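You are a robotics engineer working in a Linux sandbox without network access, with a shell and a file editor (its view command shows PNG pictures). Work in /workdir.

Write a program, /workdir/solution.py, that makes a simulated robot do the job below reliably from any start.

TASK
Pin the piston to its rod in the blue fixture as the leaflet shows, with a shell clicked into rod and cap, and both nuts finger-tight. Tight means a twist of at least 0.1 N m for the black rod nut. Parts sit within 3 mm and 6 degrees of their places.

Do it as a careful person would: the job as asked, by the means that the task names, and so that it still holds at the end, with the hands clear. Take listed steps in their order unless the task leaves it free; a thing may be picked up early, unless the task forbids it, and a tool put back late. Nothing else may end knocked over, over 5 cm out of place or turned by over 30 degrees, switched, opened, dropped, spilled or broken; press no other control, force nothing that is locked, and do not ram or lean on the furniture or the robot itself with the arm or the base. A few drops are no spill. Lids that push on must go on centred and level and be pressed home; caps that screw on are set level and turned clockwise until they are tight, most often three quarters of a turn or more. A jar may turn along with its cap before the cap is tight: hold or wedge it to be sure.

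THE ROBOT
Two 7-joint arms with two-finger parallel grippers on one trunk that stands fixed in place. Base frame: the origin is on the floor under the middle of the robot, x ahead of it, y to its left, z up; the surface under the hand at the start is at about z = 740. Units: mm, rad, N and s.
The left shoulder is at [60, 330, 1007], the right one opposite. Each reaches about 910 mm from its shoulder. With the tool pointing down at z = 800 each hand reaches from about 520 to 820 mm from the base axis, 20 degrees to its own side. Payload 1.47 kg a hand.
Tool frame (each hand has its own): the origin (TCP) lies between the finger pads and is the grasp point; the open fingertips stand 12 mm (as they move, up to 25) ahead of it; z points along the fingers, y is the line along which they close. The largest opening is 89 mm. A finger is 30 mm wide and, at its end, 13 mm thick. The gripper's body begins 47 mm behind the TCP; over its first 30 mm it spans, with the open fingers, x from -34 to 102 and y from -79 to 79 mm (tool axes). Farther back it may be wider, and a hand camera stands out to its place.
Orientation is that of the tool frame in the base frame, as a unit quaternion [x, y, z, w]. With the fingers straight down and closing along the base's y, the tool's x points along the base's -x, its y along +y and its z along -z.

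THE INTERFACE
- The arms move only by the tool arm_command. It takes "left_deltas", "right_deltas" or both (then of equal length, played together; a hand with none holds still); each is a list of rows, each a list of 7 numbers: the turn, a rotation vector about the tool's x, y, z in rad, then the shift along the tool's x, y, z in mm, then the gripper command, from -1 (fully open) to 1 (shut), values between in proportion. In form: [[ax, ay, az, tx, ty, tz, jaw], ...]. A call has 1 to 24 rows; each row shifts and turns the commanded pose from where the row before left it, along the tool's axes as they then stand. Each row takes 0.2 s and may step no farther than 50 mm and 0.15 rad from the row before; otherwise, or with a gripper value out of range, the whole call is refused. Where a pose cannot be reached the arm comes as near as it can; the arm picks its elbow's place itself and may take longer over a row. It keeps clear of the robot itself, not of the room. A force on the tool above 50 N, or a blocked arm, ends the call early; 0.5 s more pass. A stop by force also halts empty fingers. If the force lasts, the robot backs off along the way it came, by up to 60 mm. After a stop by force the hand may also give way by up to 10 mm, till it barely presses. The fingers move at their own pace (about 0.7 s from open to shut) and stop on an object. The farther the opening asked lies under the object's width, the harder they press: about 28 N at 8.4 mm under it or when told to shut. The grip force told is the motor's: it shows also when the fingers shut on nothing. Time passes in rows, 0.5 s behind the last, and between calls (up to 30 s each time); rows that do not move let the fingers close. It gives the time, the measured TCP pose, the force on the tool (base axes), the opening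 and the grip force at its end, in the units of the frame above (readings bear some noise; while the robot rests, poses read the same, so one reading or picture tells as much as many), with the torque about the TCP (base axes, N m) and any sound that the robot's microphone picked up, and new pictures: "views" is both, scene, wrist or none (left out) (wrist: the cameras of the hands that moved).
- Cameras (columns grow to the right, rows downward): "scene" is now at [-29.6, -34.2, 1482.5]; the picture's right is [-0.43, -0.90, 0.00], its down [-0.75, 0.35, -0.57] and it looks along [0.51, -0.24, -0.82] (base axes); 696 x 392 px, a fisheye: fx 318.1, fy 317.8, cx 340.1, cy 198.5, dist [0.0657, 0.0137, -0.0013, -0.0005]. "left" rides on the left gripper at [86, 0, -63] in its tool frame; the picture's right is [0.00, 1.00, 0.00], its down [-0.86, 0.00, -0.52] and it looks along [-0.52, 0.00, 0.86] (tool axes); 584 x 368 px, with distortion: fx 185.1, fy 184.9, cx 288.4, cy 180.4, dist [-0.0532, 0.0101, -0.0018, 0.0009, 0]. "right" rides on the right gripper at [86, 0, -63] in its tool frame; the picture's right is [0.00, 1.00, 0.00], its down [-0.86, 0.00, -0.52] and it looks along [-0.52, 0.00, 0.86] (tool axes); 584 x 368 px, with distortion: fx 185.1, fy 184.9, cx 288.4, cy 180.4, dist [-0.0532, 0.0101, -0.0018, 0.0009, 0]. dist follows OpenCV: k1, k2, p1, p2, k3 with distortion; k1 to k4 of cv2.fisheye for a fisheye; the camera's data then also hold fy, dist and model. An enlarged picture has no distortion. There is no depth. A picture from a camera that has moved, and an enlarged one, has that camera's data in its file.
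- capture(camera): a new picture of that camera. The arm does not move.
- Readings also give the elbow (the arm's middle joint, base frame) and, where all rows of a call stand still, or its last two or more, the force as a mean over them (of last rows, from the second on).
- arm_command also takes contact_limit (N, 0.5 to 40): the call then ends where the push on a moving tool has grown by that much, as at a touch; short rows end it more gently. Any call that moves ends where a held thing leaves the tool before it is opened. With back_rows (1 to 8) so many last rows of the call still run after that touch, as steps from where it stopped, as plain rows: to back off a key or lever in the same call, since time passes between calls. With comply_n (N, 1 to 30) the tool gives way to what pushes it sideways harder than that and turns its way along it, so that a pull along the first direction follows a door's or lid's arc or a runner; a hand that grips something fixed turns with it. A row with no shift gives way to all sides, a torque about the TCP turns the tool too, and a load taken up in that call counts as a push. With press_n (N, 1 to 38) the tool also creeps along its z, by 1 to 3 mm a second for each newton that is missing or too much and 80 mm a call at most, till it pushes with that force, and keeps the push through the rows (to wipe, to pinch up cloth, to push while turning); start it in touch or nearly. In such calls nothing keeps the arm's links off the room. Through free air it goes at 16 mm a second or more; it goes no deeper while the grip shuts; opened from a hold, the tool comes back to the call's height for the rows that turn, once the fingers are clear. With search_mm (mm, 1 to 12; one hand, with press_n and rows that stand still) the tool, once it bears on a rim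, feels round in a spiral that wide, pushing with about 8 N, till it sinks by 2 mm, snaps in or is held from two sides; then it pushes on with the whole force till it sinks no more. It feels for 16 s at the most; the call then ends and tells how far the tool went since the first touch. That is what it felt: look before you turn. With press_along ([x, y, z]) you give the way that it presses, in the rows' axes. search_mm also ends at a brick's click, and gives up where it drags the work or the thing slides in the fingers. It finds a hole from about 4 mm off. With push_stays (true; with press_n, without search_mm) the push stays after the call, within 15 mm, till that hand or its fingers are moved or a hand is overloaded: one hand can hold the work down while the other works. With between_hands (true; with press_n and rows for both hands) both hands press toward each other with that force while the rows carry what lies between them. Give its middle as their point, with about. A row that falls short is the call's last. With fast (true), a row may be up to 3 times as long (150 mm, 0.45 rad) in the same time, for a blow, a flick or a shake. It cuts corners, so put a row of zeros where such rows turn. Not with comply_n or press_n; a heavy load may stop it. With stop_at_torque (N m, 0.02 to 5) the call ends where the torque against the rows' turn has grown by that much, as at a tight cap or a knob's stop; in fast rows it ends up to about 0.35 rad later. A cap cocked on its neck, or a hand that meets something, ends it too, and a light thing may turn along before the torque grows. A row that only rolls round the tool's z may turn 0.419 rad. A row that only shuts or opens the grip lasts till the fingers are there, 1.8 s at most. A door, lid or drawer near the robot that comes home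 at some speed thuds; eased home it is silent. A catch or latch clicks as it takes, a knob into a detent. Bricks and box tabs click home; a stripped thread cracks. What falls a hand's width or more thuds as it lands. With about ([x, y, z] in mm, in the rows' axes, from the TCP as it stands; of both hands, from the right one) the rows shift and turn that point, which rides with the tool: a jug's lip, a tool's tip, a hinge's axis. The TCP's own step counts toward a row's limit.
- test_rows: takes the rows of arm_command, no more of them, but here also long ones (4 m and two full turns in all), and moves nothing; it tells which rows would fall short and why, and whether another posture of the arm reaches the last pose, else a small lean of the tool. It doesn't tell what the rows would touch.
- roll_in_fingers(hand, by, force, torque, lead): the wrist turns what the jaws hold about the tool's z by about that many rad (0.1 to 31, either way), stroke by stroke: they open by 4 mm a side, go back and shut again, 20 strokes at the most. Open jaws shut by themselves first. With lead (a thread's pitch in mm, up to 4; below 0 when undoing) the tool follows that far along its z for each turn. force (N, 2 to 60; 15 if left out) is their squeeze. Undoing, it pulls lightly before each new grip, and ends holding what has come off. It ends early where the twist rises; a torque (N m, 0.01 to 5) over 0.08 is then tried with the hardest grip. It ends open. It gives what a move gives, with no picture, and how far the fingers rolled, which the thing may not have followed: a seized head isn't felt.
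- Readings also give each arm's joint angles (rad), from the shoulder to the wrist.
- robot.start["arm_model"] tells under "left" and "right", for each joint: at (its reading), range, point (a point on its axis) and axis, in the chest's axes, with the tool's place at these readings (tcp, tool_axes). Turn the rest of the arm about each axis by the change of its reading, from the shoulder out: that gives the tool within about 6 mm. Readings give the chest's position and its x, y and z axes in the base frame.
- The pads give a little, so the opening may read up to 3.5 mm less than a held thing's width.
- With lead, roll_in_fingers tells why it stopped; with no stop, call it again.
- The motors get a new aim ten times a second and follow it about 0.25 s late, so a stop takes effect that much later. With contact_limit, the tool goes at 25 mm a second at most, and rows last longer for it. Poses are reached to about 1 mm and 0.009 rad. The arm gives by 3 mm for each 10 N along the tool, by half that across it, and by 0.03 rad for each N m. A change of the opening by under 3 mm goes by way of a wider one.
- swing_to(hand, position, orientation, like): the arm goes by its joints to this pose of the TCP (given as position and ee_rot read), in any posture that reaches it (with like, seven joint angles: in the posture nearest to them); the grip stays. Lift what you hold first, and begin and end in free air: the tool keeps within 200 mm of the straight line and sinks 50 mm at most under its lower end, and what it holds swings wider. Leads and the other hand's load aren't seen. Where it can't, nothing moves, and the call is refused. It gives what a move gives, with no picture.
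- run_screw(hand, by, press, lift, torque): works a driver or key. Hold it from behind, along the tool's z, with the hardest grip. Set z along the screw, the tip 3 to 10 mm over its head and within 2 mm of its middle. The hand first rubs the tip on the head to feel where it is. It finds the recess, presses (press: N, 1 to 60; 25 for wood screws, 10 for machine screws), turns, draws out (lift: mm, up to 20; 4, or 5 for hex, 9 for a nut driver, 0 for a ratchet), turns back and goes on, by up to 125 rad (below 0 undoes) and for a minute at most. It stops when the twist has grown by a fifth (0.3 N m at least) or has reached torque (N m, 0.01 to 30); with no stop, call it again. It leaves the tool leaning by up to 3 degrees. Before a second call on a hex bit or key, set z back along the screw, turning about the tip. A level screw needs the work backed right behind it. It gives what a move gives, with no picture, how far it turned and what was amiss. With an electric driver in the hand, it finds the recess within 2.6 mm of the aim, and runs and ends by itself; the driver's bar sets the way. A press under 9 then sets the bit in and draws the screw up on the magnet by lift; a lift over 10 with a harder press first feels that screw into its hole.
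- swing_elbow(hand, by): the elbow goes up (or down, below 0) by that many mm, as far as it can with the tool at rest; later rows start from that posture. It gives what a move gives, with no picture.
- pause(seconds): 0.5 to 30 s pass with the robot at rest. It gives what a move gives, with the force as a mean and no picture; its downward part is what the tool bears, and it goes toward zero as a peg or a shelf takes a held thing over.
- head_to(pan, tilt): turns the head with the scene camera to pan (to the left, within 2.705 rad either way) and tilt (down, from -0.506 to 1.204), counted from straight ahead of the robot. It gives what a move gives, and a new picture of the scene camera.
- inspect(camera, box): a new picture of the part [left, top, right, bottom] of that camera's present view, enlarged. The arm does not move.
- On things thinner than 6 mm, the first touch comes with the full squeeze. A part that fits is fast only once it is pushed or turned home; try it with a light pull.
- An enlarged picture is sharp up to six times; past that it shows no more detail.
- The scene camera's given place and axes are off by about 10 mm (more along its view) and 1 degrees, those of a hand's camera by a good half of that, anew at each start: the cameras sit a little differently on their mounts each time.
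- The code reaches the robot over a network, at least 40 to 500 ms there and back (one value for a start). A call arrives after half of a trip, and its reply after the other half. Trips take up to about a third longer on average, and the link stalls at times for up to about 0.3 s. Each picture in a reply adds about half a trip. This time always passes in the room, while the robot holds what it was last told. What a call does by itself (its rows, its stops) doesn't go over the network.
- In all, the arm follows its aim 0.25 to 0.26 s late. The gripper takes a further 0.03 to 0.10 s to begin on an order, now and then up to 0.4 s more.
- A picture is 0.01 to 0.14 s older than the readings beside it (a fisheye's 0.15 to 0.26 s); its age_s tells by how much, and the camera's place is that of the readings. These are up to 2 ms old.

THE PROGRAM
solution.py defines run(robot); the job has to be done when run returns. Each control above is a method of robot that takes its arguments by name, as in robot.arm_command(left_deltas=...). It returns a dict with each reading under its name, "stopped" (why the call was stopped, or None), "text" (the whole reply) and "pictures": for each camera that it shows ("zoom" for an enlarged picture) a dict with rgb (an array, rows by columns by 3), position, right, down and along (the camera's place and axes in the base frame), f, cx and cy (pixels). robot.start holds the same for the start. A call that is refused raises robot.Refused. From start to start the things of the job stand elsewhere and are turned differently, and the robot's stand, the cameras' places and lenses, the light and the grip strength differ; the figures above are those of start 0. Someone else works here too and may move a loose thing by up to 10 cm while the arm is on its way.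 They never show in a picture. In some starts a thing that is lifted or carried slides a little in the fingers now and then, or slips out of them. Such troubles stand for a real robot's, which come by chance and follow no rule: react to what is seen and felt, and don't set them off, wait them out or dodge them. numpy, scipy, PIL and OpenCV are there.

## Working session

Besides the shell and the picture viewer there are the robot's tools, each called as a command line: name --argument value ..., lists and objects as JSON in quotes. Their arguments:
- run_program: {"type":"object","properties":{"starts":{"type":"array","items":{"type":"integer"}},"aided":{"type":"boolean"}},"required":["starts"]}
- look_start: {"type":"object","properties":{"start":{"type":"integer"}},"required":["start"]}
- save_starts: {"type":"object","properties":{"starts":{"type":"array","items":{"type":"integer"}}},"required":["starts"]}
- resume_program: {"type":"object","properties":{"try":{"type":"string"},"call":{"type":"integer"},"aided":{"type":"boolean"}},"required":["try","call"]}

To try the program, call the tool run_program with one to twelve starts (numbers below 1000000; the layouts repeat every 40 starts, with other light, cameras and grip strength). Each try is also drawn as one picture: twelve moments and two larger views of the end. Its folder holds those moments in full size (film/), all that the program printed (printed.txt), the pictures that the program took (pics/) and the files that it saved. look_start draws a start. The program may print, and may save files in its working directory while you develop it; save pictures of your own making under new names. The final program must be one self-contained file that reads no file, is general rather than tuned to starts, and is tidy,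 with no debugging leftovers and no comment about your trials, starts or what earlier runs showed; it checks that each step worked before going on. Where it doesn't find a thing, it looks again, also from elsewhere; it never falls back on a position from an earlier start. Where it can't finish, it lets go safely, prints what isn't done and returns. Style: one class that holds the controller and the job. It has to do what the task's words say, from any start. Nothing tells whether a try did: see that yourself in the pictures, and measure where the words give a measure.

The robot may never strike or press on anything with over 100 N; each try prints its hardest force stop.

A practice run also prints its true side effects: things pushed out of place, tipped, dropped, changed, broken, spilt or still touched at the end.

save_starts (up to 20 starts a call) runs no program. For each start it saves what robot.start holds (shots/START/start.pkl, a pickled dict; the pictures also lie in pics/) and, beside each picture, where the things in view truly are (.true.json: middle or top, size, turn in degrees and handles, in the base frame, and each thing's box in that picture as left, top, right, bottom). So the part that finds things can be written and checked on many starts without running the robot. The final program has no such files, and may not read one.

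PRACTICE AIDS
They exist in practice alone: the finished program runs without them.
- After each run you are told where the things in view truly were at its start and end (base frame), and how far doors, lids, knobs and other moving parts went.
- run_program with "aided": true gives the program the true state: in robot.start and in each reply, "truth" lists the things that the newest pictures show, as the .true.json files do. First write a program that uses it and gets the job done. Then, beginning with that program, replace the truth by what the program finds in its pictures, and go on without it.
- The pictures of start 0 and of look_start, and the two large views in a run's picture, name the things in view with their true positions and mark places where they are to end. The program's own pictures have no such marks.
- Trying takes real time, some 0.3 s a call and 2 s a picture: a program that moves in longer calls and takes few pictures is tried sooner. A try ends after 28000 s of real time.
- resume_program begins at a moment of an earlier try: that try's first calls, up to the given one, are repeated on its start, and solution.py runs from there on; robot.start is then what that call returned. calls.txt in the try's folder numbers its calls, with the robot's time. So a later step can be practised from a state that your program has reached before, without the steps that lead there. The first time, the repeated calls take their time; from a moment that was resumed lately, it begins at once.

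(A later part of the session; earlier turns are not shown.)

```bash
cd /workdir && cat src/a_geometry.py src/b_models.py
```

```text
"""Pins the piston to its rod in the blue fixture, clicks in both shells, fits the cap and tightens the nuts.

The right arm does the work. Its camera is calibrated on the fixture and on its own fingers, parts are located by
fitting the edges of their models to enlarged pictures, and every grip and way is checked against a box model of
the bench. Poses are 4 x 4 matrices; lengths are in mm.
"""
from functools import lru_cache
from types import SimpleNamespace as Record

import cv2
import numpy as np
from numpy.linalg import inv, norm
from scipy.spatial.transform import Rotation

X, Y, Z = 0, 1, 2


# ---------------------------------------------------------------- poses

def frame(position=(0, 0, 0), axes=np.eye(3)):
    pose = np.eye(4)
    pose[:3, :3], pose[:3, 3] = axes, position
    return pose


def squared(position, axes):
    """The pose with these x, y and z axes, made exactly square."""
    return frame(position, Rotation.from_matrix(np.transpose(axes)).as_matrix())


def shift(x=0, y=0, z=0):
    return frame((x, y, z))


def twist(step):
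    return frame(step[:3], Rotation.from_rotvec(step[3:]).as_matrix())


def untwist(pose):
    return np.r_[pose[:3, 3], Rotation.from_matrix(pose[:3, :3]).as_rotvec()]


def turn(axis, degrees):
    return twist(np.eye(6)[3 + axis] * np.radians(degrees))


def apply(pose, points):
    return np.asarray(points, float) @ pose[:3, :3].T + pose[:3, 3]


def offset(a, b):
    """Distance in mm and angle in degrees between two poses."""
    step = untwist(inv(a) @ b)
    return norm(step[:3]), np.degrees(norm(step[3:]))


def hand_axes(azimuth, tilt):
    """Tool pointing down with its camera toward the azimuth, then tilted to point that way."""
    return turn(Z, azimuth) @ turn(Y, -tilt) @ turn(X, 180)


def densify(ways, step, angle=0.12):
    """Fills ways (count x corners x 4 x 4) with poses no farther apart than step and angle."""
    poses = [ways[:, 0]]
    for a, b in zip(ways.swapaxes(0, 1)[:-1], ways.swapaxes(0, 1)[1:]):
        slide = b[:, :3, 3] - a[:, :3, 3]
        spin = Rotation.from_matrix(a[:, :3, :3].swapaxes(1, 2) @ b[:, :3, :3]).as_rotvec()
        count = int(max(norm(slide, axis=1).max() / step, norm(spin, axis=1).max() / angle)) + 1
        for share in np.arange(1, count + 1) / count:
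            pose = a.copy()
            pose[:, :3, :3] = a[:, :3, :3] @ Rotation.from_rotvec(share * spin).as_matrix()
            pose[:, :3, 3] += share * slide
            poses.append(pose)
    return np.stack(poses, 1)


# ---------------------------------------------------------------- boxes, for keeping clear of things

def block(x0, x1, y0, y1, z0, z1, pose=np.eye(4), margin=0):
    low, high = np.array([x0, y0, z0], float), np.array([x1, y1, z1], float)
    return pose @ frame((low + high) / 2), abs(high - low) / 2 + margin


def block_pair(x0, x1, y0, y1, z0, z1, margin=0):
    return [block(x0, x1, side * y0, side * y1, z0, z1, margin=margin) for side in (1, -1)]


def blocks(items):
    return Record(pose=np.array([pose for pose, _ in items]), half=np.array([half for _, half in items]))


def gather(placed):
    """One set of boxes from (boxes, pose) pairs."""
    return Record(pose=np.concatenate([pose @ boxes.pose for boxes, pose in placed]),
                  half=np.concatenate([boxes.half for boxes, _ in placed]))


def point_distance(points, boxes):
    """Distance of every point (... x 3) from every box (last axis of the result)."""
    axes = boxes.pose[:, :3, :3]
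    local = points @ axes.transpose(1, 0, 2).reshape(3, -1) - (boxes.pose[:, None, :3, 3] @ axes).ravel()
    beyond = np.maximum(abs(local) - boxes.half.ravel(), 0).reshape(*points.shape[:-1], -1, 3)
    return np.sqrt(np.einsum('...i,...i', beyond, beyond))


def separation(pose_a, half_a, pose_b, half_b):
    """Widest gap between paired boxes along any separating axis; negative where they overlap."""
    axes_a = pose_a[:, :3, :3].swapaxes(1, 2)
    rotation = axes_a @ pose_b[:, :3, :3]
    centre = (axes_a @ (pose_b[:, :3, 3] - pose_a[:, :3, 3])[..., None])
    own, other = np.broadcast_to(np.eye(3), rotation.shape), rotation.swapaxes(1, 2)
    axes = np.concatenate([own, other, np.cross(own[:, :, None], other[:, None]).reshape(-1, 9, 3)], 1)
    length = norm(axes, axis=2)
    gaps = (abs(axes @ centre) - abs(axes) @ half_a[..., None] - abs(axes @ rotation) @ half_b[..., None])[..., 0]
    return np.where(length > 1e-3, gaps / np.maximum(length, 1e-3), -np.inf).max(1)


def clearance(poses, moving, fixed, far=20.0):
    """Least gap (up to far) between the moving boxes, put at each of the poses, and the fixed ones."""
    flat = poses.reshape(-1, 4, 4)
    least = np.full(len(flat), float(far))
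    for first in range(0, len(flat), 500):
        placed = flat[first:first + 500, None] @ moving.pose
        reach = norm(moving.half, axis=1)[:, None] + far
        which, a, b = np.nonzero(point_distance(placed[..., :3, 3], fixed) < reach)
        gaps = separation(placed[which, a], moving.half[a], fixed.pose[b], fixed.half[b])
        np.minimum.at(least, first + which, gaps)
    return least.reshape(poses.shape[:-2])


# ---------------------------------------------------------------- meshes, for finding things in pictures

def loft(rings, closed=False):
    """Skin over equally long rings of points; open ends get lids."""
    rings = np.asarray(rings, float)
    count, size = rings.shape[:2]
    faces = []
    for i in range(count if closed else count - 1):
        for j in range(size):
            a, b = i * size + j, i * size + (j + 1) % size
            c, d = (i + 1) % count * size + (j + 1) % size, (i + 1) % count * size + j
            faces += [(a, b, c), (a, c, d)]
    if not closed:
        last = (count - 1) * size
        for j in range(1, size - 1):
            faces += [(0, j + 1, j), (last, last + j, last + j + 1)]
    points, faces = rings.reshape(-1, 3), np.array(faces)
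    return points, faces if np.linalg.det(points[faces]).sum() > 0 else faces[:, ::-1]


def prism(outline, axis, low, high):
    return loft([np.insert(np.array(outline, float), axis, level, axis=1) for level in (low, high)])


def cuboid(x0, x1, y0, y1, z0, z1):
    return prism([(x0, y0), (x1, y0), (x1, y1), (x0, y1)], Z, z0, z1)


def lathe(profile, axis, centre=(0, 0), arc=None, count=24):
    """A closed (radius, height) profile turned about an axis."""
    radius, height = np.array(profile, float).T
    angles = np.linspace(*np.radians(arc), count + 1) if arc else np.arange(count) * 2 * np.pi / count
    return loft([np.insert(np.outer(radius, (np.cos(a), np.sin(a))) + centre, axis, height, axis=1)
                 for a in angles], closed=not arc)


def tube(inner, outer, low, high, axis, centre=(0, 0), arc=None, count=24):
    return lathe([(inner, low), (outer, low), (outer, high), (inner, high)], axis, centre, arc, count)


def post(profile, centre=(0, 0), count=16):
    """An upright solid with the given (radius, height) sections."""
    angles = np.arange(count) * 2 * np.pi / count
    circle = np.c_[np.cos(angles), np.sin(angles)]
    return loft([np.insert(radius * circle + centre, Z, height, axis=1) for radius, height in profile])


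def band(pairs, half_width):
    """A solid between pairs of (y, z) points, reaching half_width to both sides along x."""
    return loft([[(-half_width, *a), (half_width, *a), (half_width, *b), (-half_width, *b)] for a, b in pairs])


def mirrored(pieces, axis):
    flip = np.where(np.arange(3) == axis, -1.0, 1.0)
    return pieces + [(points * flip, faces[:, ::-1]) for points, faces in pieces]


def mesh(pieces):
    """Joins pieces and lists their edges, each with the two faces that meet in it."""
    starts = np.cumsum([0] + [len(points) for points, _ in pieces])
    points = np.concatenate([points for points, _ in pieces])
    faces = np.concatenate([faces + start for (_, faces), start in zip(pieces, starts)])
    normals = np.cross(points[faces[:, 1]] - points[faces[:, 0]], points[faces[:, 2]] - points[faces[:, 0]])
    normals /= np.maximum(norm(normals, axis=1), 1e-9)[:, None]
    sides = np.concatenate([faces[:, [0, 1]], faces[:, [1, 2]], faces[:, [2, 0]]])
    order = np.argsort(sides.min(1) * len(points) + sides.max(1), kind='stable')
    edges, meeting = sides[order][::2], (order % len(faces)).reshape(-1, 2)
    bend = (normals[meeting[:, 0]] * normals[meeting[:, 1]]).sum(1)
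    keep = bend < 0.9999
    return Record(points=points, faces=faces, normals=normals, edges=edges[keep], meeting=meeting[keep],
                  sharp=bend[keep] < 0.8, level=(normals * points[faces[:, 0]]).sum(1))


def hidden(shape, eye, points):
    """Which of the points the shape hides from the eye."""
    corners = shape.points[shape.faces[shape.normals @ eye > shape.level + 1e-3]] - eye
    sides = np.cross(corners[:, [1, 2, 0]], corners[:, [2, 0, 1]])
    sides /= np.minimum((sides[:, 0] * corners[:, 0]).sum(1), -1e-6)[:, None, None]
    rays = (points - eye).T.astype(np.float32)
    a, b, c = (sides[:, i].astype(np.float32) @ rays for i in range(3))
    return ((np.minimum(np.minimum(a, b), c) > 0) & (a + b + c > 1 + 0.4 / norm(rays, axis=0))).any(0)


def outline(shape, pose, eye, step, screens=()):
    """Points and directions along the edges that the eye sees past the screens, which are (shape, pose) pairs."""
    local_eye = apply(inv(pose), eye)
    first, second = (shape.normals @ local_eye > shape.level)[shape.meeting].T
    edges = shape.edges[(first != second) | (shape.sharp & first)]
    start = shape.points[edges[:, 0]]
    span = shape.points[edges[:, 1]] - start
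    length = norm(span, axis=1)
    count = (length / step + np.arange(len(edges)) * 0.618 % 1).astype(int)
    which = np.repeat(np.arange(len(edges)), count)
    share = (np.arange(len(which)) - (np.cumsum(count) - count)[which] + 0.5) / count[which]
    points = apply(pose, start[which] + share[:, None] * span[which])
    directions = span[which] / length[which, None] @ pose[:3, :3].T
    for screen, place in [(shape, pose), *screens]:
        back = inv(place)
        seen = ~hidden(screen, apply(back, eye), apply(back, points))
        points, directions = points[seen], directions[seen]
    return points, directions


# ---------------------------------------------------------------- the hand

CAMERA = shift(86, 0, -63) @ turn(Y, -31.231) @ turn(Z, 90)
WIDEST = 89.0


def fingertip(gap):
    """How far the fingertips stand ahead of the TCP at this opening."""
    return np.sqrt(54.7 ** 2 - (gap / 2 - 9.2) ** 2) - 29.85


@lru_cache(maxsize=None)
def hand_boxes(gap):
    y, tip = gap / 2, fingertip(gap)
    return blocks([
        *block_pair(-15.3, 15.3, y, y + 7.1, tip - 42, tip),
        *block_pair(-8, 8, y + 6, y + 14, tip - 42, tip - 7),
        *block_pair(-15, 15, y + 3, y + 19, tip - 47, tip - 37, margin=1),
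        *block_pair(-15, 15, y + 3, y + 28, tip - 64, tip - 47, margin=2),
        *block_pair(-8, 8, 52, 79, -85, -38, margin=3),
        block(-22, 22, -54, 54, -75, -45, margin=3), block(-30, 30, -54, 54, -110, -75, margin=3),
        block(-36, 36, -54, 54, -150, -110, margin=3),
        block(-57, -30, -16, 16, -122, -80, margin=4),
        block(-14, 14, -16, 16, -28, 2, frame((83.5, 0, -70)) @ turn(Y, -38), margin=5),
        block(-6, 6, -6, 6, -70, 0, frame((88, 0, -88)) @ turn(Y, 54), margin=4)])


@lru_cache(maxsize=64)
def finger_shapes(gap):
    """The finger plates, to be seen, and all of the hand that can hide things from its camera."""
    y, tip = gap / 2, fingertip(gap)

    def plate(half, back, short, corner, y0, y1):
        end = tip - short
        return prism([(-half, tip - back), (half, tip - back), (half, end - corner), (half - corner, end),
                      (corner - half, end), (-half, end - corner)], Y, y + y0, y + y1)

    plates = mirrored([plate(15.7, 39.4, 0, 2.2, 2.15, 7.15), plate(14.63, 38.3, 1.1, 1.9, 0.16, 2.15),
                       plate(7.5, 39.4, 7.2, 4, 7.15, 14.1)], Y)
    links = mirrored([cuboid(-16, 16, y + 1, y + 30, tip - 66, tip - 35), cuboid(-9, 9, 50, 80, -85, -37)], Y)
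    links.append(cuboid(-24, 24, -56, 56, -80, -43))
    around = mirrored([cuboid(-16.1, 16.1, y - 0.2, y + 7.7, tip - 42, tip + 0.4),
                       cuboid(-8.5, 8.5, y + 6, y + 14.6, tip - 42, tip - 6.7)], Y)
    return Record(plates=mesh(plates), links=mesh(links), whole=mesh(around + links))


# ---------------------------------------------------------------- the bench, in the fixture's frame
# Its origin lies on the table under the assembled rod; x runs along the pin, toward the upright.

TABLE = 740.0
MAT = (-283, 112, -204, 235)
HOLDER = shift(-138.5, -100.5)
PISTON_SEAT, PIN_SEAT, ROD_SEAT = shift(z=3), shift(z=31), shift(z=153)
STUD_SPREAD, STUD_LENGTH, CAP_HEIGHT = 32.0, 41.5, 26.5

FIXTURE = Record(
    shape=mesh([
        *mirrored([cuboid(-14.8, 41.45, 24, 37.55, 125.9, 134.7),
                   *mirrored([prism([(10, 134.7), (15.1, 134.7), (15.1, 143.1), (11.8, 143.1), (10, 138)],
                                    Y, 24.7, 38)], X),
                   prism([(-34, 41.9), (-14.4, 36.5), (31.7, 36.5), (31.7, 46), (-34, 46)], Z, 3.1, 12.7)], Y),
        cuboid(-39.3, 73.6, -58, 58, 0, 3.1), prism([(-58.2, 0), (-39.3, 0), (-39.3, 3.1)], Y, -40.2, 40.2),
        cuboid(41.45, 56.9, -37.55, 37.55, 3.1, 134.7), cuboid(31.5, 41.45, -11.75, 11.75, 23.15, 42.1),
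        cuboid(41.35, 41.45, -30.4, 30.4, 78.9, 99.4)]),
    boxes=blocks([block(-59, 74, -58.5, 58.5, 0, 3.3), block(41.7, 57.5, -38, 38, 0, 135),
                  block(31, 42, -12, 12, 23, 45), *block_pair(-15, 42, 24, 38, 126.5, 135),
                  *block_pair(-15.3, 15.3, 24, 38, 135, 144), *block_pair(-35, 32, 36.5, 46.5, 0, 12.7)]))

PIN_HOLDER = Record(
    shape=mesh([cuboid(-12, 12, -26, 26, 0, 5), cuboid(-12, 12, -9.5, 9.5, 5, 24.7)]),
    boxes=blocks([block(-12, 12, -26, 26, 0, 8), block(-12, 12, -10.5, 10.5, 0, 24.7)]))

SURROUNDINGS = blocks([
    block(-295, 400, -400, 900, -100, 0),                                  # table
    block(-900, 600, -400, -227, -100, 900),                               # side wall
    block(123, 400, -400, 900, 0, 85),                                     # ledge
    block(0, 100, -400, 900, -20, 500, shift(130, 0, 85) @ turn(Y, 35)),   # leaflets
    block(43, 125, 278, 900, 0, 118), block(-50, 8, 337, 900, 0, 50),      # next station
    block(-46, -14, 318, 340, 0, 8), block(-290, -76, 277, 900, 0, 16)])


# ---------------------------------------------------------------- the parts
# In each part's frame x runs along its bore (the nut's runs along z) and z points up as it stands in the fixture;
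# cap and shell are drawn hollow side up.

def grips(closing, width, centre, tilts, depths, cost=0.0, name=''):
    """Grips that close along an axis on a centre, tilted about that axis, with the tips so deep past the centre."""
    found = []
    for tilt in tilts:
        for rank, depth in enumerate(depths):
            for side in (0, 180):
                pose = (frame(centre) @ closing @ hand_axes(0, tilt) @ turn(Z, side)
                        @ shift(z=depth - fingertip(width)))
                found.append(Record(pose=pose, width=width, opening=min(WIDEST, width + 11.0),
                                    cost=cost + 0.4 * rank, name=name))
    return found


def corner_grips(closing, width, point, tilts, cost):
    """Tilted grips for things that lie low: the lower corners of the fingertips come to the point."""
    found = []
    for tilt in tilts:
        along = 8 * np.cos(np.radians(tilt)) * np.sign(tilt), 0, 15 * abs(np.sin(np.radians(tilt)))
        found += grips(closing, width, point + apply(closing, along), (tilt,), (0,), cost)
    return found


def part_kind(pieces, boxes, rests, offered, symmetry=(0, 180), colour='steel', spots=4):
    """A kind of part, with those of the offered grips for which the hand stays clear of the part itself."""
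    boxes = blocks(boxes)
    fitting = [grip for grip in offered
               if clearance(grip.pose @ np.array([shift(z=-back) for back in (0, 20, 40)]),
                            hand_boxes(grip.opening), boxes).min() > 1]
    shape = mesh(pieces)
    low, high = shape.points.min(0), shape.points.max(0)
    return Record(shape=shape, boxes=boxes, grips=fitting, symmetry=np.array([turn(Z, a) for a in symmetry]),
                  rests=[shift(z=-apply(rest, shape.points)[:, Z].min()) @ rest for rest in rests],
                  middle=(low + high) / 2, size=norm(high - low), colour=colour, spots=spots)


def headings(kind, rest, step):
    """The turns about the vertical that give a part, resting this way, all of its different poses."""
    span = 360 / len(kind.symmetry) if abs(rest[Z, Z]) > 0.9 else 360
    return np.linspace(0, span, int(np.ceil(span / step)), endpoint=False)


ALONG_X, ALONG_Y = turn(Z, 90), np.eye(4)
UPRIGHT, ON_FACE, OVERTURNED = np.eye(4), turn(Y, 90), turn(Y, 180)
ALL_ROUND = range(-180, 180, 10)
SHELL = tube(19.7, 21.7, -8.5, 8.5, X, arc=(181, 359), count=20)


def piston_kind():
    crown = lathe([(0.1, 0), (36, 0), (36, 16), (28.8, 16), (28.8, 11.6), (0.1, 11.6)], Z, count=36)
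    skirts = mirrored([tube(32.2, 36, 16, 49.5, Z, arc=(48.4, 131.6), count=10)], Y)
    bosses = mirrored([tube(9.5, 14.5, 11, 30, X, (0, 27.7)),
                       *mirrored([cuboid(19.6, 23.5, 11, 26, 11.6, 43.3)], Y)], X)
    boxes = [block(-36, 36, -9.7, 9.7, 0, 16, turn(Z, a)) for a in range(0, 180, 30)]
    boxes += [block(-24, 24, -36, 36, 16, 49.5), block(-30.5, 30.5, -14.5, 14.5, 16, 42.5)]
    offered = grips(ALONG_Y, 72, (0, 0, 34), ALL_ROUND, (13, 9), name='skirts')
    for angle in (-30, -15, 15, 30):
        offered += grips(turn(Z, angle), 72, (0, 0, 34), range(-45, 46, 15), (18, 12), cost=1.5)
    for angle in range(45, 136, 15):
        offered += grips(turn(Z, angle), 72, (0, 0, 10), (-30, -15, 0, 15, 30), (3, -2), cost=2.5)
    for grip in offered:
        grip.opening = 87.0
    return part_kind([crown, *skirts, *bosses], boxes, [UPRIGHT], offered)


def rod_kind():
    def arc(radius, angle):
        return radius * np.cos(angle), -radius * np.sin(angle)

    corner = np.arcsin(18 / 29)
    pairs = [((22, 0), (40, 0)), (arc(22, corner / 3), (40, -18)), (arc(22, corner * 2 / 3), (31, -18))]
    pairs += [(arc(22, a), arc(29, a)) for a in np.linspace(corner, np.pi / 2, 6)]
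    pairs += [((-a[0], a[1]), (-b[0], b[1])) for a, b in pairs[-2::-1]]
    stud = post([(3.6, 0), (3.6, STUD_LENGTH - 1), (2.6, STUD_LENGTH)], (0, STUD_SPREAD), 12)
    pieces = [band(pairs, 10), tube(9.35, 13.5, -9.5, 9.5, X, (0, -122), count=20), *mirrored([stud], Y),
              prism([(-13, -23), (13, -23), (8.1, -116), (-8.1, -116)], X, -6.7, 6.7)]
    boxes = [*block_pair(-10, 10, 22, 40, -18, 0), block(-10, 10, -22, 22, -29, -21),
             block(-6.7, 6.7, -12.7, 12.7, -109, -29), block(-9.5, 9.5, -13.5, 13.5, -135.5, -108.5),
             *block_pair(-4, 4, 28, 36, 0, STUD_LENGTH)]
    offered = grips(ALONG_Y, 80, (0, 0, -9), [s * t for t in range(40, 145, 5) for s in (1, -1)], (8, 4, 1),
                    name='ends')
    offered += grips(ALONG_Y, 23, (0, 0, -52), [s * t for t in range(30, 160, 10) for s in (1, -1)], (8, 4, 0),
                     cost=0.5)
    return part_kind(pieces, boxes, [ON_FACE], offered)


def cap_kind(lined=False):
    bore = [(22 * np.cos(a), -22 * np.sin(a)) for a in np.linspace(0, np.pi, 17)]
    pairs = [((y, z), (y, -29 if abs(y) < 21.9 else -CAP_HEIGHT)) for y, z in [(40, 0), *bore, (-40, 0)]]
    holes = [post([(4.4, z - 0.05), (4.4, z + 0.05)], (0, STUD_SPREAD)) for z in (0, -CAP_HEIGHT)]
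    boxes = [*block_pair(-10, 10, 22, 40, -CAP_HEIGHT, 0), block(-10, 10, -22, 22, -29, -21)]
    offered = grips(ALONG_Y, 80, (0, 0, -11), range(-70, 71, 10), (9, 4, 0))
    offered += grips(ALONG_Y, 80, (0, 0, -18), range(80, 281, 10), (9, 4, 0))
    offered += grips(ALONG_X, 20, (0, 0, -20), (-20, 0, 20), (7, 2), cost=0.5)
    offered += corner_grips(ALONG_X, 20, (0, 28, -23), range(-60, 61, 10), 2)
    offered += grips(ALONG_X, 20, (0, 0, -20), (160, 180, 200), (10, 5))
    return part_kind([band(pairs, 10), *mirrored(holes, Y), *[SHELL] * lined], boxes, [UPRIGHT, ON_FACE, OVERTURNED],
                     offered, colour='both' if lined else 'steel', spots=6)


def shell_kind():
    offered = grips(ALONG_X, 17, (0, 0, -20.4), (0,), (0,), name='edges')
    offered += corner_grips(ALONG_X, 17, (0, 0, -20.4), (15, 30, 45), 1)
    offered += grips(ALONG_Y, 43, (0, 0, -3), range(-180, 180, 15), (7, 3), cost=2.5)
    return part_kind([SHELL], [block(-8.5, 8.5, -21.7, 21.7, -21.7, 0)], [UPRIGHT, ON_FACE, OVERTURNED], offered,
                     colour='copper')


def pin_kind():
    body = lathe([(5.8, -28), (7.8, -28), (9, -26.8), (9, 26.8), (7.8, 28), (5.8, 28)], X)
    offered = grips(ALONG_Y, 18, (0, 0, 0), (-30, 0, 30), (7, 2, -1), cost=1)
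    for tilt in range(10, 65, 5):
        for x, cost in ((-29, 0), (-32, 0.7), (-35, 1.4)):
            offered += grips(ALONG_Y, 18, (x, 0, 0), (tilt,), (9, 5, 2), cost, name='end')
    return part_kind([body], [block(-28, 28, -9, 9, -9, 9)], [UPRIGHT], offered)


def pin_pushes():
    """Ways of pushing the pin's near end with a corner of the shut fingertips."""
    return [Record(pose=shift(-28, 0, -1) @ hand_axes(0, tilt) @ shift(-14.3, 0, 0.7 - fingertip(0)) @ turn(Z, side),
                   width=0.0, opening=0.0, cost=abs(tilt - 40) / 20) for tilt in range(20, 65, 5) for side in (0, 180)]


def nut_kind():
    pieces = [post([(8.5, 0), (8.5, 2.2)], count=20), post([(7.5, 2.2), (7.5, 10.5)], count=6),
              post([(4.3, 10.45), (4.3, 10.55)]), post([(4.3, -0.05), (4.3, 0.05)])]
    offered = []
    for angle in range(-24, 25, 8):
        offered += grips(turn(Z, angle), 13, (0, 0, 4.5), (0,), (0,), cost=abs(angle) / 10, name='flats')
        offered += corner_grips(turn(Z, angle), 13, (0, 0, 2.5), range(15, 61, 9), 1 + abs(angle) / 10)
    return part_kind(pieces, [block(-8.5, 8.5, -8.5, 8.5, 0, 2.2), block(-7.5, 7.5, -7, 7, 0, 10.5)],
                     [UPRIGHT, OVERTURNED], offered, symmetry=range(0, 360, 60), spots=12)
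```

```bash
cd /workdir && cat src/c_vision.py src/d_arm.py
```

```text
# ---------------------------------------------------------------- pictures

def colour_channels(rgb):
    """Brightness, redness and yellowness, on scales that make differences independent of the exposure."""
    light = np.log(cv2.GaussianBlur(rgb.astype(np.float32), (0, 0), 0.8) + 20)
    return np.dstack([light.mean(2), 2 * (light[..., 0] - light[..., 1]), 2 * (light[..., 1] - light[..., 2])])


def make_view(picture, correction, gap):
    """A picture of the hand's camera, with the corrected camera pose."""
    given = squared(picture['position'], [picture[axis] for axis in ('right', 'down', 'along')])
    return Record(rgb=picture['rgb'], channels=colour_channels(picture['rgb']), f=picture['f'],
                  centre=(picture['cx'], picture['cy']), bend=picture.get('dist'), given=given,
                  camera=given @ correction, tool=given @ inv(CAMERA), gap=round(gap, 1), ridges={})


def project(view, points):
    local = apply(inv(view.camera), points)
    flat = local[..., :2] / np.maximum(local[..., 2:], 1e-3)
    if view.bend is not None:
        square = np.minimum((flat ** 2).sum(-1, keepdims=True), 9)
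        flat = flat * (1 + view.bend[0] * square + view.bend[1] * square ** 2)
    return flat * view.f + view.centre


def inside(view, pixels, border=4):
    return ((pixels > border) & (pixels < np.array(view.rgb.shape[1::-1]) - 1 - border)).all(-1)


def sample(image, pixels, how=cv2.INTER_LINEAR):
    pixels = pixels.astype(np.float32)
    return cv2.remap(image, pixels[..., 0], pixels[..., 1], how, borderMode=cv2.BORDER_REPLICATE)


def magnification(view, point):
    """Pixels for each mm at that point."""
    return view.f / max(apply(inv(view.camera), point)[Z], 20)


def expected_edges(view, shape, pose, step, screens):
    """Where the shape's edges should show: their points, pixels and normals in the picture."""
    points, directions = outline(shape, pose, view.camera[:3, 3], step, screens)
    pixels = project(view, points)
    along = project(view, points + 0.1 * directions) - pixels
    normals = along[:, ::-1] * (-1, 1) / np.maximum(norm(along, axis=1), 1e-9)[:, None]
    keep = inside(view, pixels)
    return points[keep], pixels[keep], normals[keep]


def nearest_edges(view, pixels, normals, reach):
    """For each expected edge: how far along its normal the likeliest real one lies, and how strong that is."""
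    steps = np.arange(-int(reach) - 3, int(reach) + 4)
    across = pixels[:, None] + steps[:, None] * normals[:, None]
    along = normals[:, None, ::-1] * (1.5, -1.5)
    profile = sum(sample(view.channels, across + side * along, cv2.INTER_CUBIC) for side in (-1, 0, 1)) / 3
    slope = norm(profile[:, 2:] - profile[:, :-2], axis=2) / 2
    before, here, after = slope[:, :-2], slope[:, 1:-1], slope[:, 2:]
    peak = (here >= before) & (here > after) & (here > 0.012)
    place = np.where(peak, steps[2:-2] + 0.5 * (before - after) / np.minimum(before - 2 * here + after, -1e-9), 0)
    merit = peak * np.minimum(here, 0.1) ** 0.7 * np.exp(-2 * (place / reach) ** 2)
    best = np.arange(len(pixels)), merit.argmax(1)
    return place[best], here[best] * peak[best]


def ridge_maps(view, shrink):
    """Edge strength in twelve directions, in a picture shrunk by that factor."""
    if shrink not in view.ridges:
        small = cv2.GaussianBlur(view.channels, (0, 0), 0.5 * shrink)[::shrink, ::shrink]
        down, right = np.gradient(small, axis=(0, 1))
        slopes = np.array([norm(np.cos(a) * right + np.sin(a) * down, axis=2) for a in np.arange(12) * np.pi / 12])
        ridges = np.maximum(slopes - 1.5 * np.roll(slopes, 6, axis=0) - 0.01, 0)
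        view.ridges[shrink] = (ridges / (ridges + 0.06)).astype(np.float32)
    return view.ridges[shrink]


def slide(view, shape, pose, reach, screens=(), plane=None):
    """Slides the shape (within the plane that has this normal) to where its edges fit best. Gives pose and merit."""
    middle = apply(pose, shape.points.mean(0))
    scale = magnification(view, middle)
    shrink = max(2, int(round(0.8 * scale)))
    size = norm(np.ptp(shape.points, axis=0))
    _, pixels, normals = expected_edges(view, shape, pose, max(1.5, size / 30), screens)
    if len(pixels) < 12:
        return pose, 0.0
    ridges, span = ridge_maps(view, shrink), int(reach * scale / shrink) + 1
    columns, rows = np.round(pixels / shrink).astype(int).T
    directions = np.round(np.arctan2(normals[:, 1], normals[:, 0]) * 12 / np.pi).astype(int) % 12
    total = np.zeros((2 * span + 1, 2 * span + 1), np.float32)
    for direction, row, column in zip(directions, rows, columns):
        top, left = max(0, span - row), max(0, span - column)
        window = ridges[direction, row - span + top:row + span + 1, column - span + left:column + span + 1]
        total[top:top + window.shape[0], left:left + window.shape[1]] += window
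    row, column = np.unravel_index(total.argmax(), total.shape)
    pixel = project(view, middle) + shrink * np.array([column - span, row - span])
    eye, ray = view.camera[:3, 3], view.camera[:3, :3] @ np.r_[(pixel - view.centre) / view.f, 1]
    plane = ray if plane is None else plane
    return frame(eye + ray * ((middle - eye) @ plane) / (ray @ plane) - middle) @ pose, total.max() / len(pixels)


def fit(views, shape, pose, spread, screens=(), basis=None, reaches=(1.6, 0.9, 0.5, 0.4)):
    """Refines a pose on the edges in the views.

    spread tells how far (mm, degrees) the pose may be off along and about the axes of basis. The result holds the
    pose, the share of the expected edges that were found, how many there were, and the weight of the measurement.
    """
    middle = apply(pose, shape.points.mean(0))
    basis = frame(middle) if basis is None else basis
    prior = np.diag(1 / np.r_[spread[:3], np.radians(spread[3:])] ** 2)
    step = np.clip(norm(np.ptp(shape.points, axis=0)) / 70, 0.5, 2)
    total, result = np.zeros(6), Record(pose=pose, share=0.0, count=0, weight=np.zeros((6, 6)))
    for reach in reaches:
        slopes, misses, strengths, limits = [], [], [], []
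        for view in views:
            points, pixels, normals = expected_edges(view, shape, result.pose, step, screens(view))
            if len(points) < 12:
                continue
            scale = magnification(view, middle)
            miss, strength = nearest_edges(view, pixels, normals, max(reach * scale, 2))
            local = apply(inv(view.camera), points)
            push = np.c_[normals, -(normals * local[:, :2]).sum(1) / local[:, 2]] * view.f / local[:, 2:] / scale
            push = push @ view.camera[:3, :3].T @ basis[:3, :3]
            slopes.append(np.c_[push, np.cross(apply(inv(basis), points), push)])
            misses.append(miss / scale)
            strengths.append(strength)
            limits.append(np.full(len(miss), max(0.45, 1.3 / scale)))
        if not slopes:
            return result
        slopes, misses, strengths, limits = map(np.concatenate, (slopes, misses, strengths, limits))
        change = np.zeros(6)
        for _ in range(5):
            trust = np.minimum(strengths / 0.06, 1) / (1 + ((misses - slopes @ change) / (reach / 2.5)) ** 2)
            weighted = slopes.T * trust * 1500 / max(len(trust), 100)
            change = np.linalg.solve(weighted @ slopes + prior, weighted @ misses - prior @ total)
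        total += change
        found = (strengths > 0.02) & (abs(misses - slopes @ change) < limits)
        result = Record(pose=basis @ twist(total) @ inv(basis) @ pose, share=found.mean(), count=len(found),
                        weight=weighted @ slopes)
    return result


def find_mat(view):
    """Where the fixture stands, judged by the red mat; None if no mat shows."""
    cell, rim = 4, 8
    xs, ys = np.arange(100, 1000, cell), np.arange(-900, 300, cell)
    points = np.stack(np.broadcast_arrays(xs[:, None], ys, TABLE), -1)
    pixels = project(view, points)
    light, red, _ = np.moveaxis(sample(view.channels, pixels), -1, 0)
    votes = np.where(red > 0.4, 1, -1) * (inside(view, pixels) & (light > np.log(55)))
    mat = np.ones(((MAT[1] - MAT[0]) // cell, (MAT[3] - MAT[2]) // cell))
    pattern = np.pad(mat, rim, constant_values=-1).astype(np.float32)
    merit = cv2.matchTemplate(votes.astype(np.float32), pattern, cv2.TM_CCORR)
    i, j = np.unravel_index(merit.argmax(), merit.shape)
    return shift(xs[i + rim] - MAT[0], ys[j + rim] - MAT[2], TABLE) if merit.max() > 0.35 * mat.size else None


def solve_camera(sightings, fingers, bench):
    """The camera's true place on the hand and the fixture's pose, from fits of the fixture and the fingers.

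    Each fit is a (view, result) pair whose weight refers to the axes of the thing that was fitted.
    """
    def whitener(result, noise):
        scatter = inv(result.weight + 1e-3 * np.eye(6)) + np.diag(np.repeat(noise, 3) ** 2)
        return inv(np.linalg.cholesky(scatter))

    def errors(values):
        correction, fixture = twist(values[:6]), bench @ twist(values[6:])
        rows = [values / np.array([8, 8, 8, 0.015, 0.015, 0.015, 50, 50, 0.2, 1e-4, 1e-4, 0.05])]
        for pairs, noise in ((sightings, (0.3, 0.0007)), (fingers, (0.1, 0.002))):
            for view, result in pairs:
                seen = view.given @ correction @ inv(view.camera) @ result.pose
                rows.append(whitener(result, noise) @ untwist(inv(view.tool if pairs is fingers else fixture) @ seen))
        return np.concatenate(rows)

    bench = frame((*bench[:2, 3], TABLE)) @ turn(Z, np.degrees(untwist(bench)[5]))
    values = np.zeros(12)
    for _ in range(4):
        now = errors(values)
        slopes = np.array([errors(values + 1e-5 * unit) - now for unit in np.eye(12)]).T / 1e-5
        values -= np.linalg.lstsq(slopes, now, rcond=None)[0]
    return twist(values[:6]), bench @ twist(values[6:]), np.sqrt(np.mean(errors(values) ** 2))


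def join_views(views):
    """One picture made of enlarged ones that were taken from the same place."""
    f = max(view.f for view in views)
    corners = np.concatenate([(np.array([(0, 0), view.rgb.shape[1::-1]]) - view.centre) * f / view.f for view in views])
    centre, size = -corners.min(0), tuple(np.ptp(corners, axis=0).astype(int).tolist())
    total = 0
    for view in views:
        scale = f / view.f
        rows, columns = (np.minimum(np.arange(n), np.arange(n)[::-1]) + 1e-3 for n in view.rgb.shape[:2])
        weighted = np.dstack([view.rgb, np.ones(view.rgb.shape[:2])]) * np.minimum(rows[:, None], columns)[..., None]
        total = total + cv2.warpAffine(weighted, np.c_[scale * np.eye(2), centre - scale * np.array(view.centre)], size)
    rgb = (total[..., :3] / np.maximum(total[..., 3:], 1e-6)).astype(np.uint8)
    return Record(**{**vars(views[0]), 'rgb': rgb, 'channels': colour_channels(rgb), 'f': f, 'centre': centre,
                     'ridges': {}})


def silhouette(view, shape, pose, grow):
    """A window of the picture, the pixels in it that the shape covers, and these grown by so many pixels."""
    pixels = np.round(project(view, apply(pose, shape.points))).astype(np.int32)
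    low = np.clip(pixels.min(0) - grow, 0, np.array(view.rgb.shape[1::-1]) - 1)
    high = np.clip(pixels.max(0) + grow + 1, low + 1, view.rgb.shape[1::-1])
    mask = np.zeros((high - low)[::-1], np.uint8)
    for corners in (pixels - low).astype(np.int32)[shape.faces]:
        cv2.fillConvexPoly(mask, corners, 1)
    return np.s_[low[1]:high[1], low[0]:high[0]], mask > 0, cv2.dilate(mask, np.ones((2 * grow + 1,) * 2)) > 0


def blank_out(maps, view, shape, pose):
    window, _, grown = silhouette(view, shape, pose, 3)
    for marks in maps.values():
        marks[window] &= ~grown


def on_plane(view, pixels, level):
    """Where the rays through the pixels meet a level plane."""
    rays = np.insert((pixels - view.centre) / view.f, 2, 1, axis=-1) @ view.camera[:3, :3].T
    return view.camera[:3, 3] + rays * (level - view.camera[Z, 3]) / np.minimum(rays[..., 2:], -1e-3)


def colour_maps(view, bench):
    """Where steel and copper stand out against the table, and where they could."""
    pixels = np.dstack(np.indices(view.rgb.shape[:2])[::-1])
    x, y, _ = np.moveaxis(apply(inv(bench), on_plane(view, pixels, bench[Z, 3])), -1, 0)
    free = (view.rgb.any(-1) & (x > MAT[0] + 2) & (x < MAT[1] - 2) & (y > MAT[2] + 2)
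            & (y < np.where(abs(x) < 43, 316, 276)))
    on_mat, beside = free & (y < MAT[3] - 2), free & (y > MAT[3] + 18)
    mat = np.median(view.channels[on_mat & (view.channels[..., 1] > 0.4)], 0)
    light, red, yellow = np.moveaxis(view.channels - mat, -1, 0)
    dark = light < (np.median(light[beside]) if beside.any() else 0.4) - 0.25
    copper = free & (red > -0.4) & (yellow > 0.27)
    shown = on_mat | (free & dark) | copper
    steel = shown & (red < -0.35)
    return dict(steel=steel, copper=copper, both=steel | copper, shown=shown)


def judge(view, kind, pose, maps, screens):
    """Fits a part that stands on something level, and rates how well its edges and its colour are borne out."""
    result = fit([view], kind.shape, pose, (3, 3, 0.2, 0.2, 0.2, 6), lambda _: screens,
                 reaches=(*np.geomspace(max(3, kind.size / 30), 2, 3), 1.3, 1))
    window, body, grown = silhouette(view, kind.shape, result.pose, 6)
    colour, shown, rim = maps[kind.colour][window], maps['shown'][window], grown & ~body
    cover = (colour & body).sum() / max((shown & body).sum(), 0.5 * body.sum(), 1)
    result.merit = result.share * cover * (1 - (colour & rim).sum() / max(rim.sum(), 1))
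    return result


def candidates(view, kind, maps, screens, level):
    """Likely poses of a part on the table, in any of the ways that it can rest."""
    size = kind.size * view.f / (view.camera[Z, 3] - level)
    near, around = (cv2.blur(maps[kind.colour].astype(np.float32), (int(share * size),) * 2) for share in (0.6, 1.4))
    density = near - around
    for _ in range(kind.spots):
        row, column = np.unravel_index(density.argmax(), density.shape)
        if density[row, column] < 0.04:
            return
        cv2.circle(density, (int(column), int(row)), int(0.6 * size), 0, -1)
        for rank, rest in enumerate(kind.rests):
            middle = apply(rest, kind.middle)
            spot = on_plane(view, np.array([column, row]), level + middle[Z]) - (0, 0, middle[Z])
            tries = [slide(view, kind.shape, frame(spot) @ turn(Z, yaw) @ shift(*-middle[:2]) @ rest, 0.3 * kind.size,
                           screens, plane=np.eye(3)[Z]) for yaw in headings(kind, rest, min(15, 900 / kind.size))]
            for pose, _ in sorted(tries, key=lambda found: -found[1])[:2]:
                yield pose, rank


# ---------------------------------------------------------------- the arm

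def make_arm(start):
    model, chest = start['arm_model']['right'], squared(start['chest position'], start['chest axes'])
    axes = np.array(model['axis']) @ chest[:3, :3].T
    axes /= norm(axes, axis=1)[:, None]
    tool = squared(model['tcp'], model['tool_axes'])
    return Record(at=np.array(model['at']), limits=np.array(model['range']), points=apply(chest, model['point']),
                  axes=axes, cross=np.cross(np.eye(3), axes[:, None]), tool=chest @ tool)


def forward(arm, joints):
    """Tool pose, joint points, joint axes and Jacobian (lengths in units of 300 mm) for each set of joint angles."""
    rotation, origin = np.tile(np.eye(3), (len(joints), 1, 1)), np.zeros((len(joints), 3))
    points, axes = np.empty((2, len(joints), 7, 3))
    for i, (angle, cross) in enumerate(zip((joints - arm.at).T[..., None, None], arm.cross)):
        points[:, i], axes[:, i] = rotation @ arm.points[i] + origin, rotation @ arm.axes[i]
        rotation = rotation @ (np.eye(3) + np.sin(angle) * cross + (1 - np.cos(angle)) * (cross @ cross))
        origin = points[:, i] - rotation @ arm.points[i]
    tool = np.tile(np.eye(4), (len(joints), 1, 1))
    tool[:, :3, :3], tool[:, :3, 3] = rotation, origin
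    tool = tool @ arm.tool
    jacobian = np.concatenate([np.cross(axes, tool[:, None, :3, 3] - points) / 300, axes], 2).swapaxes(1, 2)
    return tool, points, axes, jacobian


def pursue(arm, joints, targets, rounds):
    """Moves the joints toward the targets by the least change, as the robot does. Gives joints and the miss in mm."""
    for _ in range(rounds):
        tool, _, _, jacobian = forward(arm, joints)
        spin = Rotation.from_matrix(targets[:, :3, :3] @ tool[:, :3, :3].swapaxes(1, 2)).as_rotvec()
        error = np.c_[(targets[:, :3, 3] - tool[:, :3, 3]) / 300, spin]
        back = jacobian.swapaxes(1, 2)
        change = (back @ np.linalg.solve(jacobian @ back + 2e-4 * np.eye(6), error[..., None]))[..., 0]
        joints = joints + change * np.minimum(1, 0.5 / (abs(change).max(1, keepdims=True) + 1e-9))
    return joints, 300 * norm(error, axis=1)


def follow(arm, joints, ways):
    """The joint angles along each of the dense ways, and whether the arm keeps to it."""
    track, kept = [], np.ones(len(joints), bool)
    for targets in ways.swapaxes(0, 1):
        joints, miss = pursue(arm, joints, targets, 2)
        track.append(joints)
        kept &= miss < 8
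    return np.stack(track, 1), kept


def postures(arm, targets):
    """Several sets of joint angles for each target (elbow in five places, wrist both ways), and which reach it."""
    wrist = targets[:, :3, 3] - 250 * targets[:, :3, Z] - arm.points[0]
    seeds = np.array([(*shoulder, 1.6, *hand) for hand in ((0, 1.2, 0), (2.2, -0.6, 0), (-2.2, -0.6, 0))
                      for shoulder in ((0, 0.2, 0), (1, 0.6, -0.9), (-1, 0.6, 0.9), (-1, -0.6, 0.9), (1, -0.5, -0.9))])
    joints = (seeds + np.arctan2(wrist[:, Y], wrist[:, X])[:, None, None] * np.eye(7)[0]).reshape(-1, 7)
    targets = np.repeat(targets, len(seeds), axis=0)
    rest = forward(arm, joints)[0][:, :3, :3].swapaxes(1, 2) @ targets[:, :3, :3]
    joints[:, 6] = np.arctan2(rest[:, 1, 0] - rest[:, 0, 1], rest[:, 0, 0] + rest[:, 1, 1])
    joints, miss = pursue(arm, joints, targets, 14)
    joints[:, ::2] = (joints[:, ::2] + np.pi) % (2 * np.pi) - np.pi
    return joints.reshape(-1, len(seeds), 7), (miss < 1).reshape(-1, len(seeds))


def ease(arm, joints, obstacles):
    """Room for the links, travel left in the joints and agility, each 0 where it runs out and 1 where it is ample."""
    flat = joints.reshape(-1, 7)
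    tool, points, axes, jacobian = forward(arm, flat)
    elbow, wrist, flange = points[:, 3], points[:, 4], points[:, 6]
    forearm, aside = [wrist - back * axes[:, 4] for back in (80, 160, 240)], -70 * axes[:, 3]
    links = np.stack([elbow, elbow + aside, (elbow + forearm[2]) / 2 + aside, forearm[2] + aside, *forearm,
                      wrist - 40 * axes[:, 5], wrist + 25 * axes[:, 5], flange - 95 * axes[:, 6],
                      flange - 30 * axes[:, 6]], 1)
    room = (point_distance(links, obstacles).min(2) - (60, 62, 62, 62, 65, 55, 55, 50, 55, 55, 45)).min(1)
    hand = (tool[:, None] @ np.array([[0, 0, -10, 1], [95, 0, -80, 1], [0, 55, -65, 1], [0, -55, -65, 1],
                                      [0, 0, -130, 1]])[..., None])[..., :3, 0]
    upper = np.stack([arm.points[0] + share * (points[:, 2] - arm.points[0]) for share in (0, 0.35, 0.7)], 1)
    column = np.broadcast_to(arm.points[0] - np.outer((80, 170, 260), (0, 0, 1)), upper.shape)
    for outer, inner, apart in ((hand, np.concatenate([upper, column, links[:, 3:7]], 1), 85),
                                (links[:, 7:], np.concatenate([upper, column], 1), 115)):
        room = np.minimum(room, norm(outer[:, :, None] - inner[:, None], axis=3).min((1, 2)) - apart)
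    travel = np.minimum(flat - arm.limits[:, 0], arm.limits[:, 1] - flat).min(1)
    agility = np.sqrt(np.maximum(np.linalg.eigvalsh(jacobian @ jacobian.swapaxes(1, 2))[:, 0], 0))
    return np.array([(room - 5) / 55, (travel - 0.12) / 0.45, (agility - 0.08) / 0.15]).reshape(3, *joints.shape[:-1])


def strain(arm, joints, obstacles):
    """How awkward each posture is; infinite where it must not be used."""
    margins = ease(arm, joints, obstacles)
    return np.where(margins.min(0) < 0, np.inf, 3 * (np.maximum(1 - margins, 0) ** 2).sum(0))


def best_postures(arm, ways, obstacles, near):
    """For each way, the cost of the easiest posture in which the arm can follow it, and its first joint angles.

    The ways lie close together, so those that end turned alike are rated once.
    """
    _, distinct, alike = np.unique(np.round(ways[:, -1, :3, :3].reshape(-1, 9) + 1e-4, 1), True, True, axis=0)
    joints, reached = postures(arm, ways[distinct, -1])
    cost = np.where(reached, strain(arm, joints, obstacles), np.inf)
    extra = 0.15 * norm(joints - near, axis=2) + 0.25 * abs(joints[..., 4])
    cost[np.argsort(np.argsort(cost + extra)) >= 4] = np.inf
    way, seed = np.nonzero(np.isfinite(cost))
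    if len(way):
        track, kept = follow(arm, joints[way, seed], densify(ways[distinct, ::-1], 35)[way])
        joints[way, seed] = track[:, -1]
        cost[way, seed] = np.where(kept, strain(arm, track, obstacles).max(1), np.inf)
    best = alike, (cost + extra).argmin(1)[alike]
    return (cost + extra)[best], pursue(arm, joints[best], ways[:, 0], 3)[0]


def swing_pieces(arm, start, end):
    """Splits a move by the joints into pieces short enough to stay near their chords; gives the ends of these."""
    for count in range(1, 6):
        joints = np.linspace(start, end, 8 * count + 1)
        places = forward(arm, joints)[0][:, :3, 3]
        pieces = [places[8 * i:8 * i + 9] for i in range(count)]
        if all(norm(p - np.linspace(p[0], p[-1], 9), axis=1).max() < 120 and p[:, Z].min() > p[::8, Z].min() - 30
               for p in pieces):
            break
    return joints[8::8]
```

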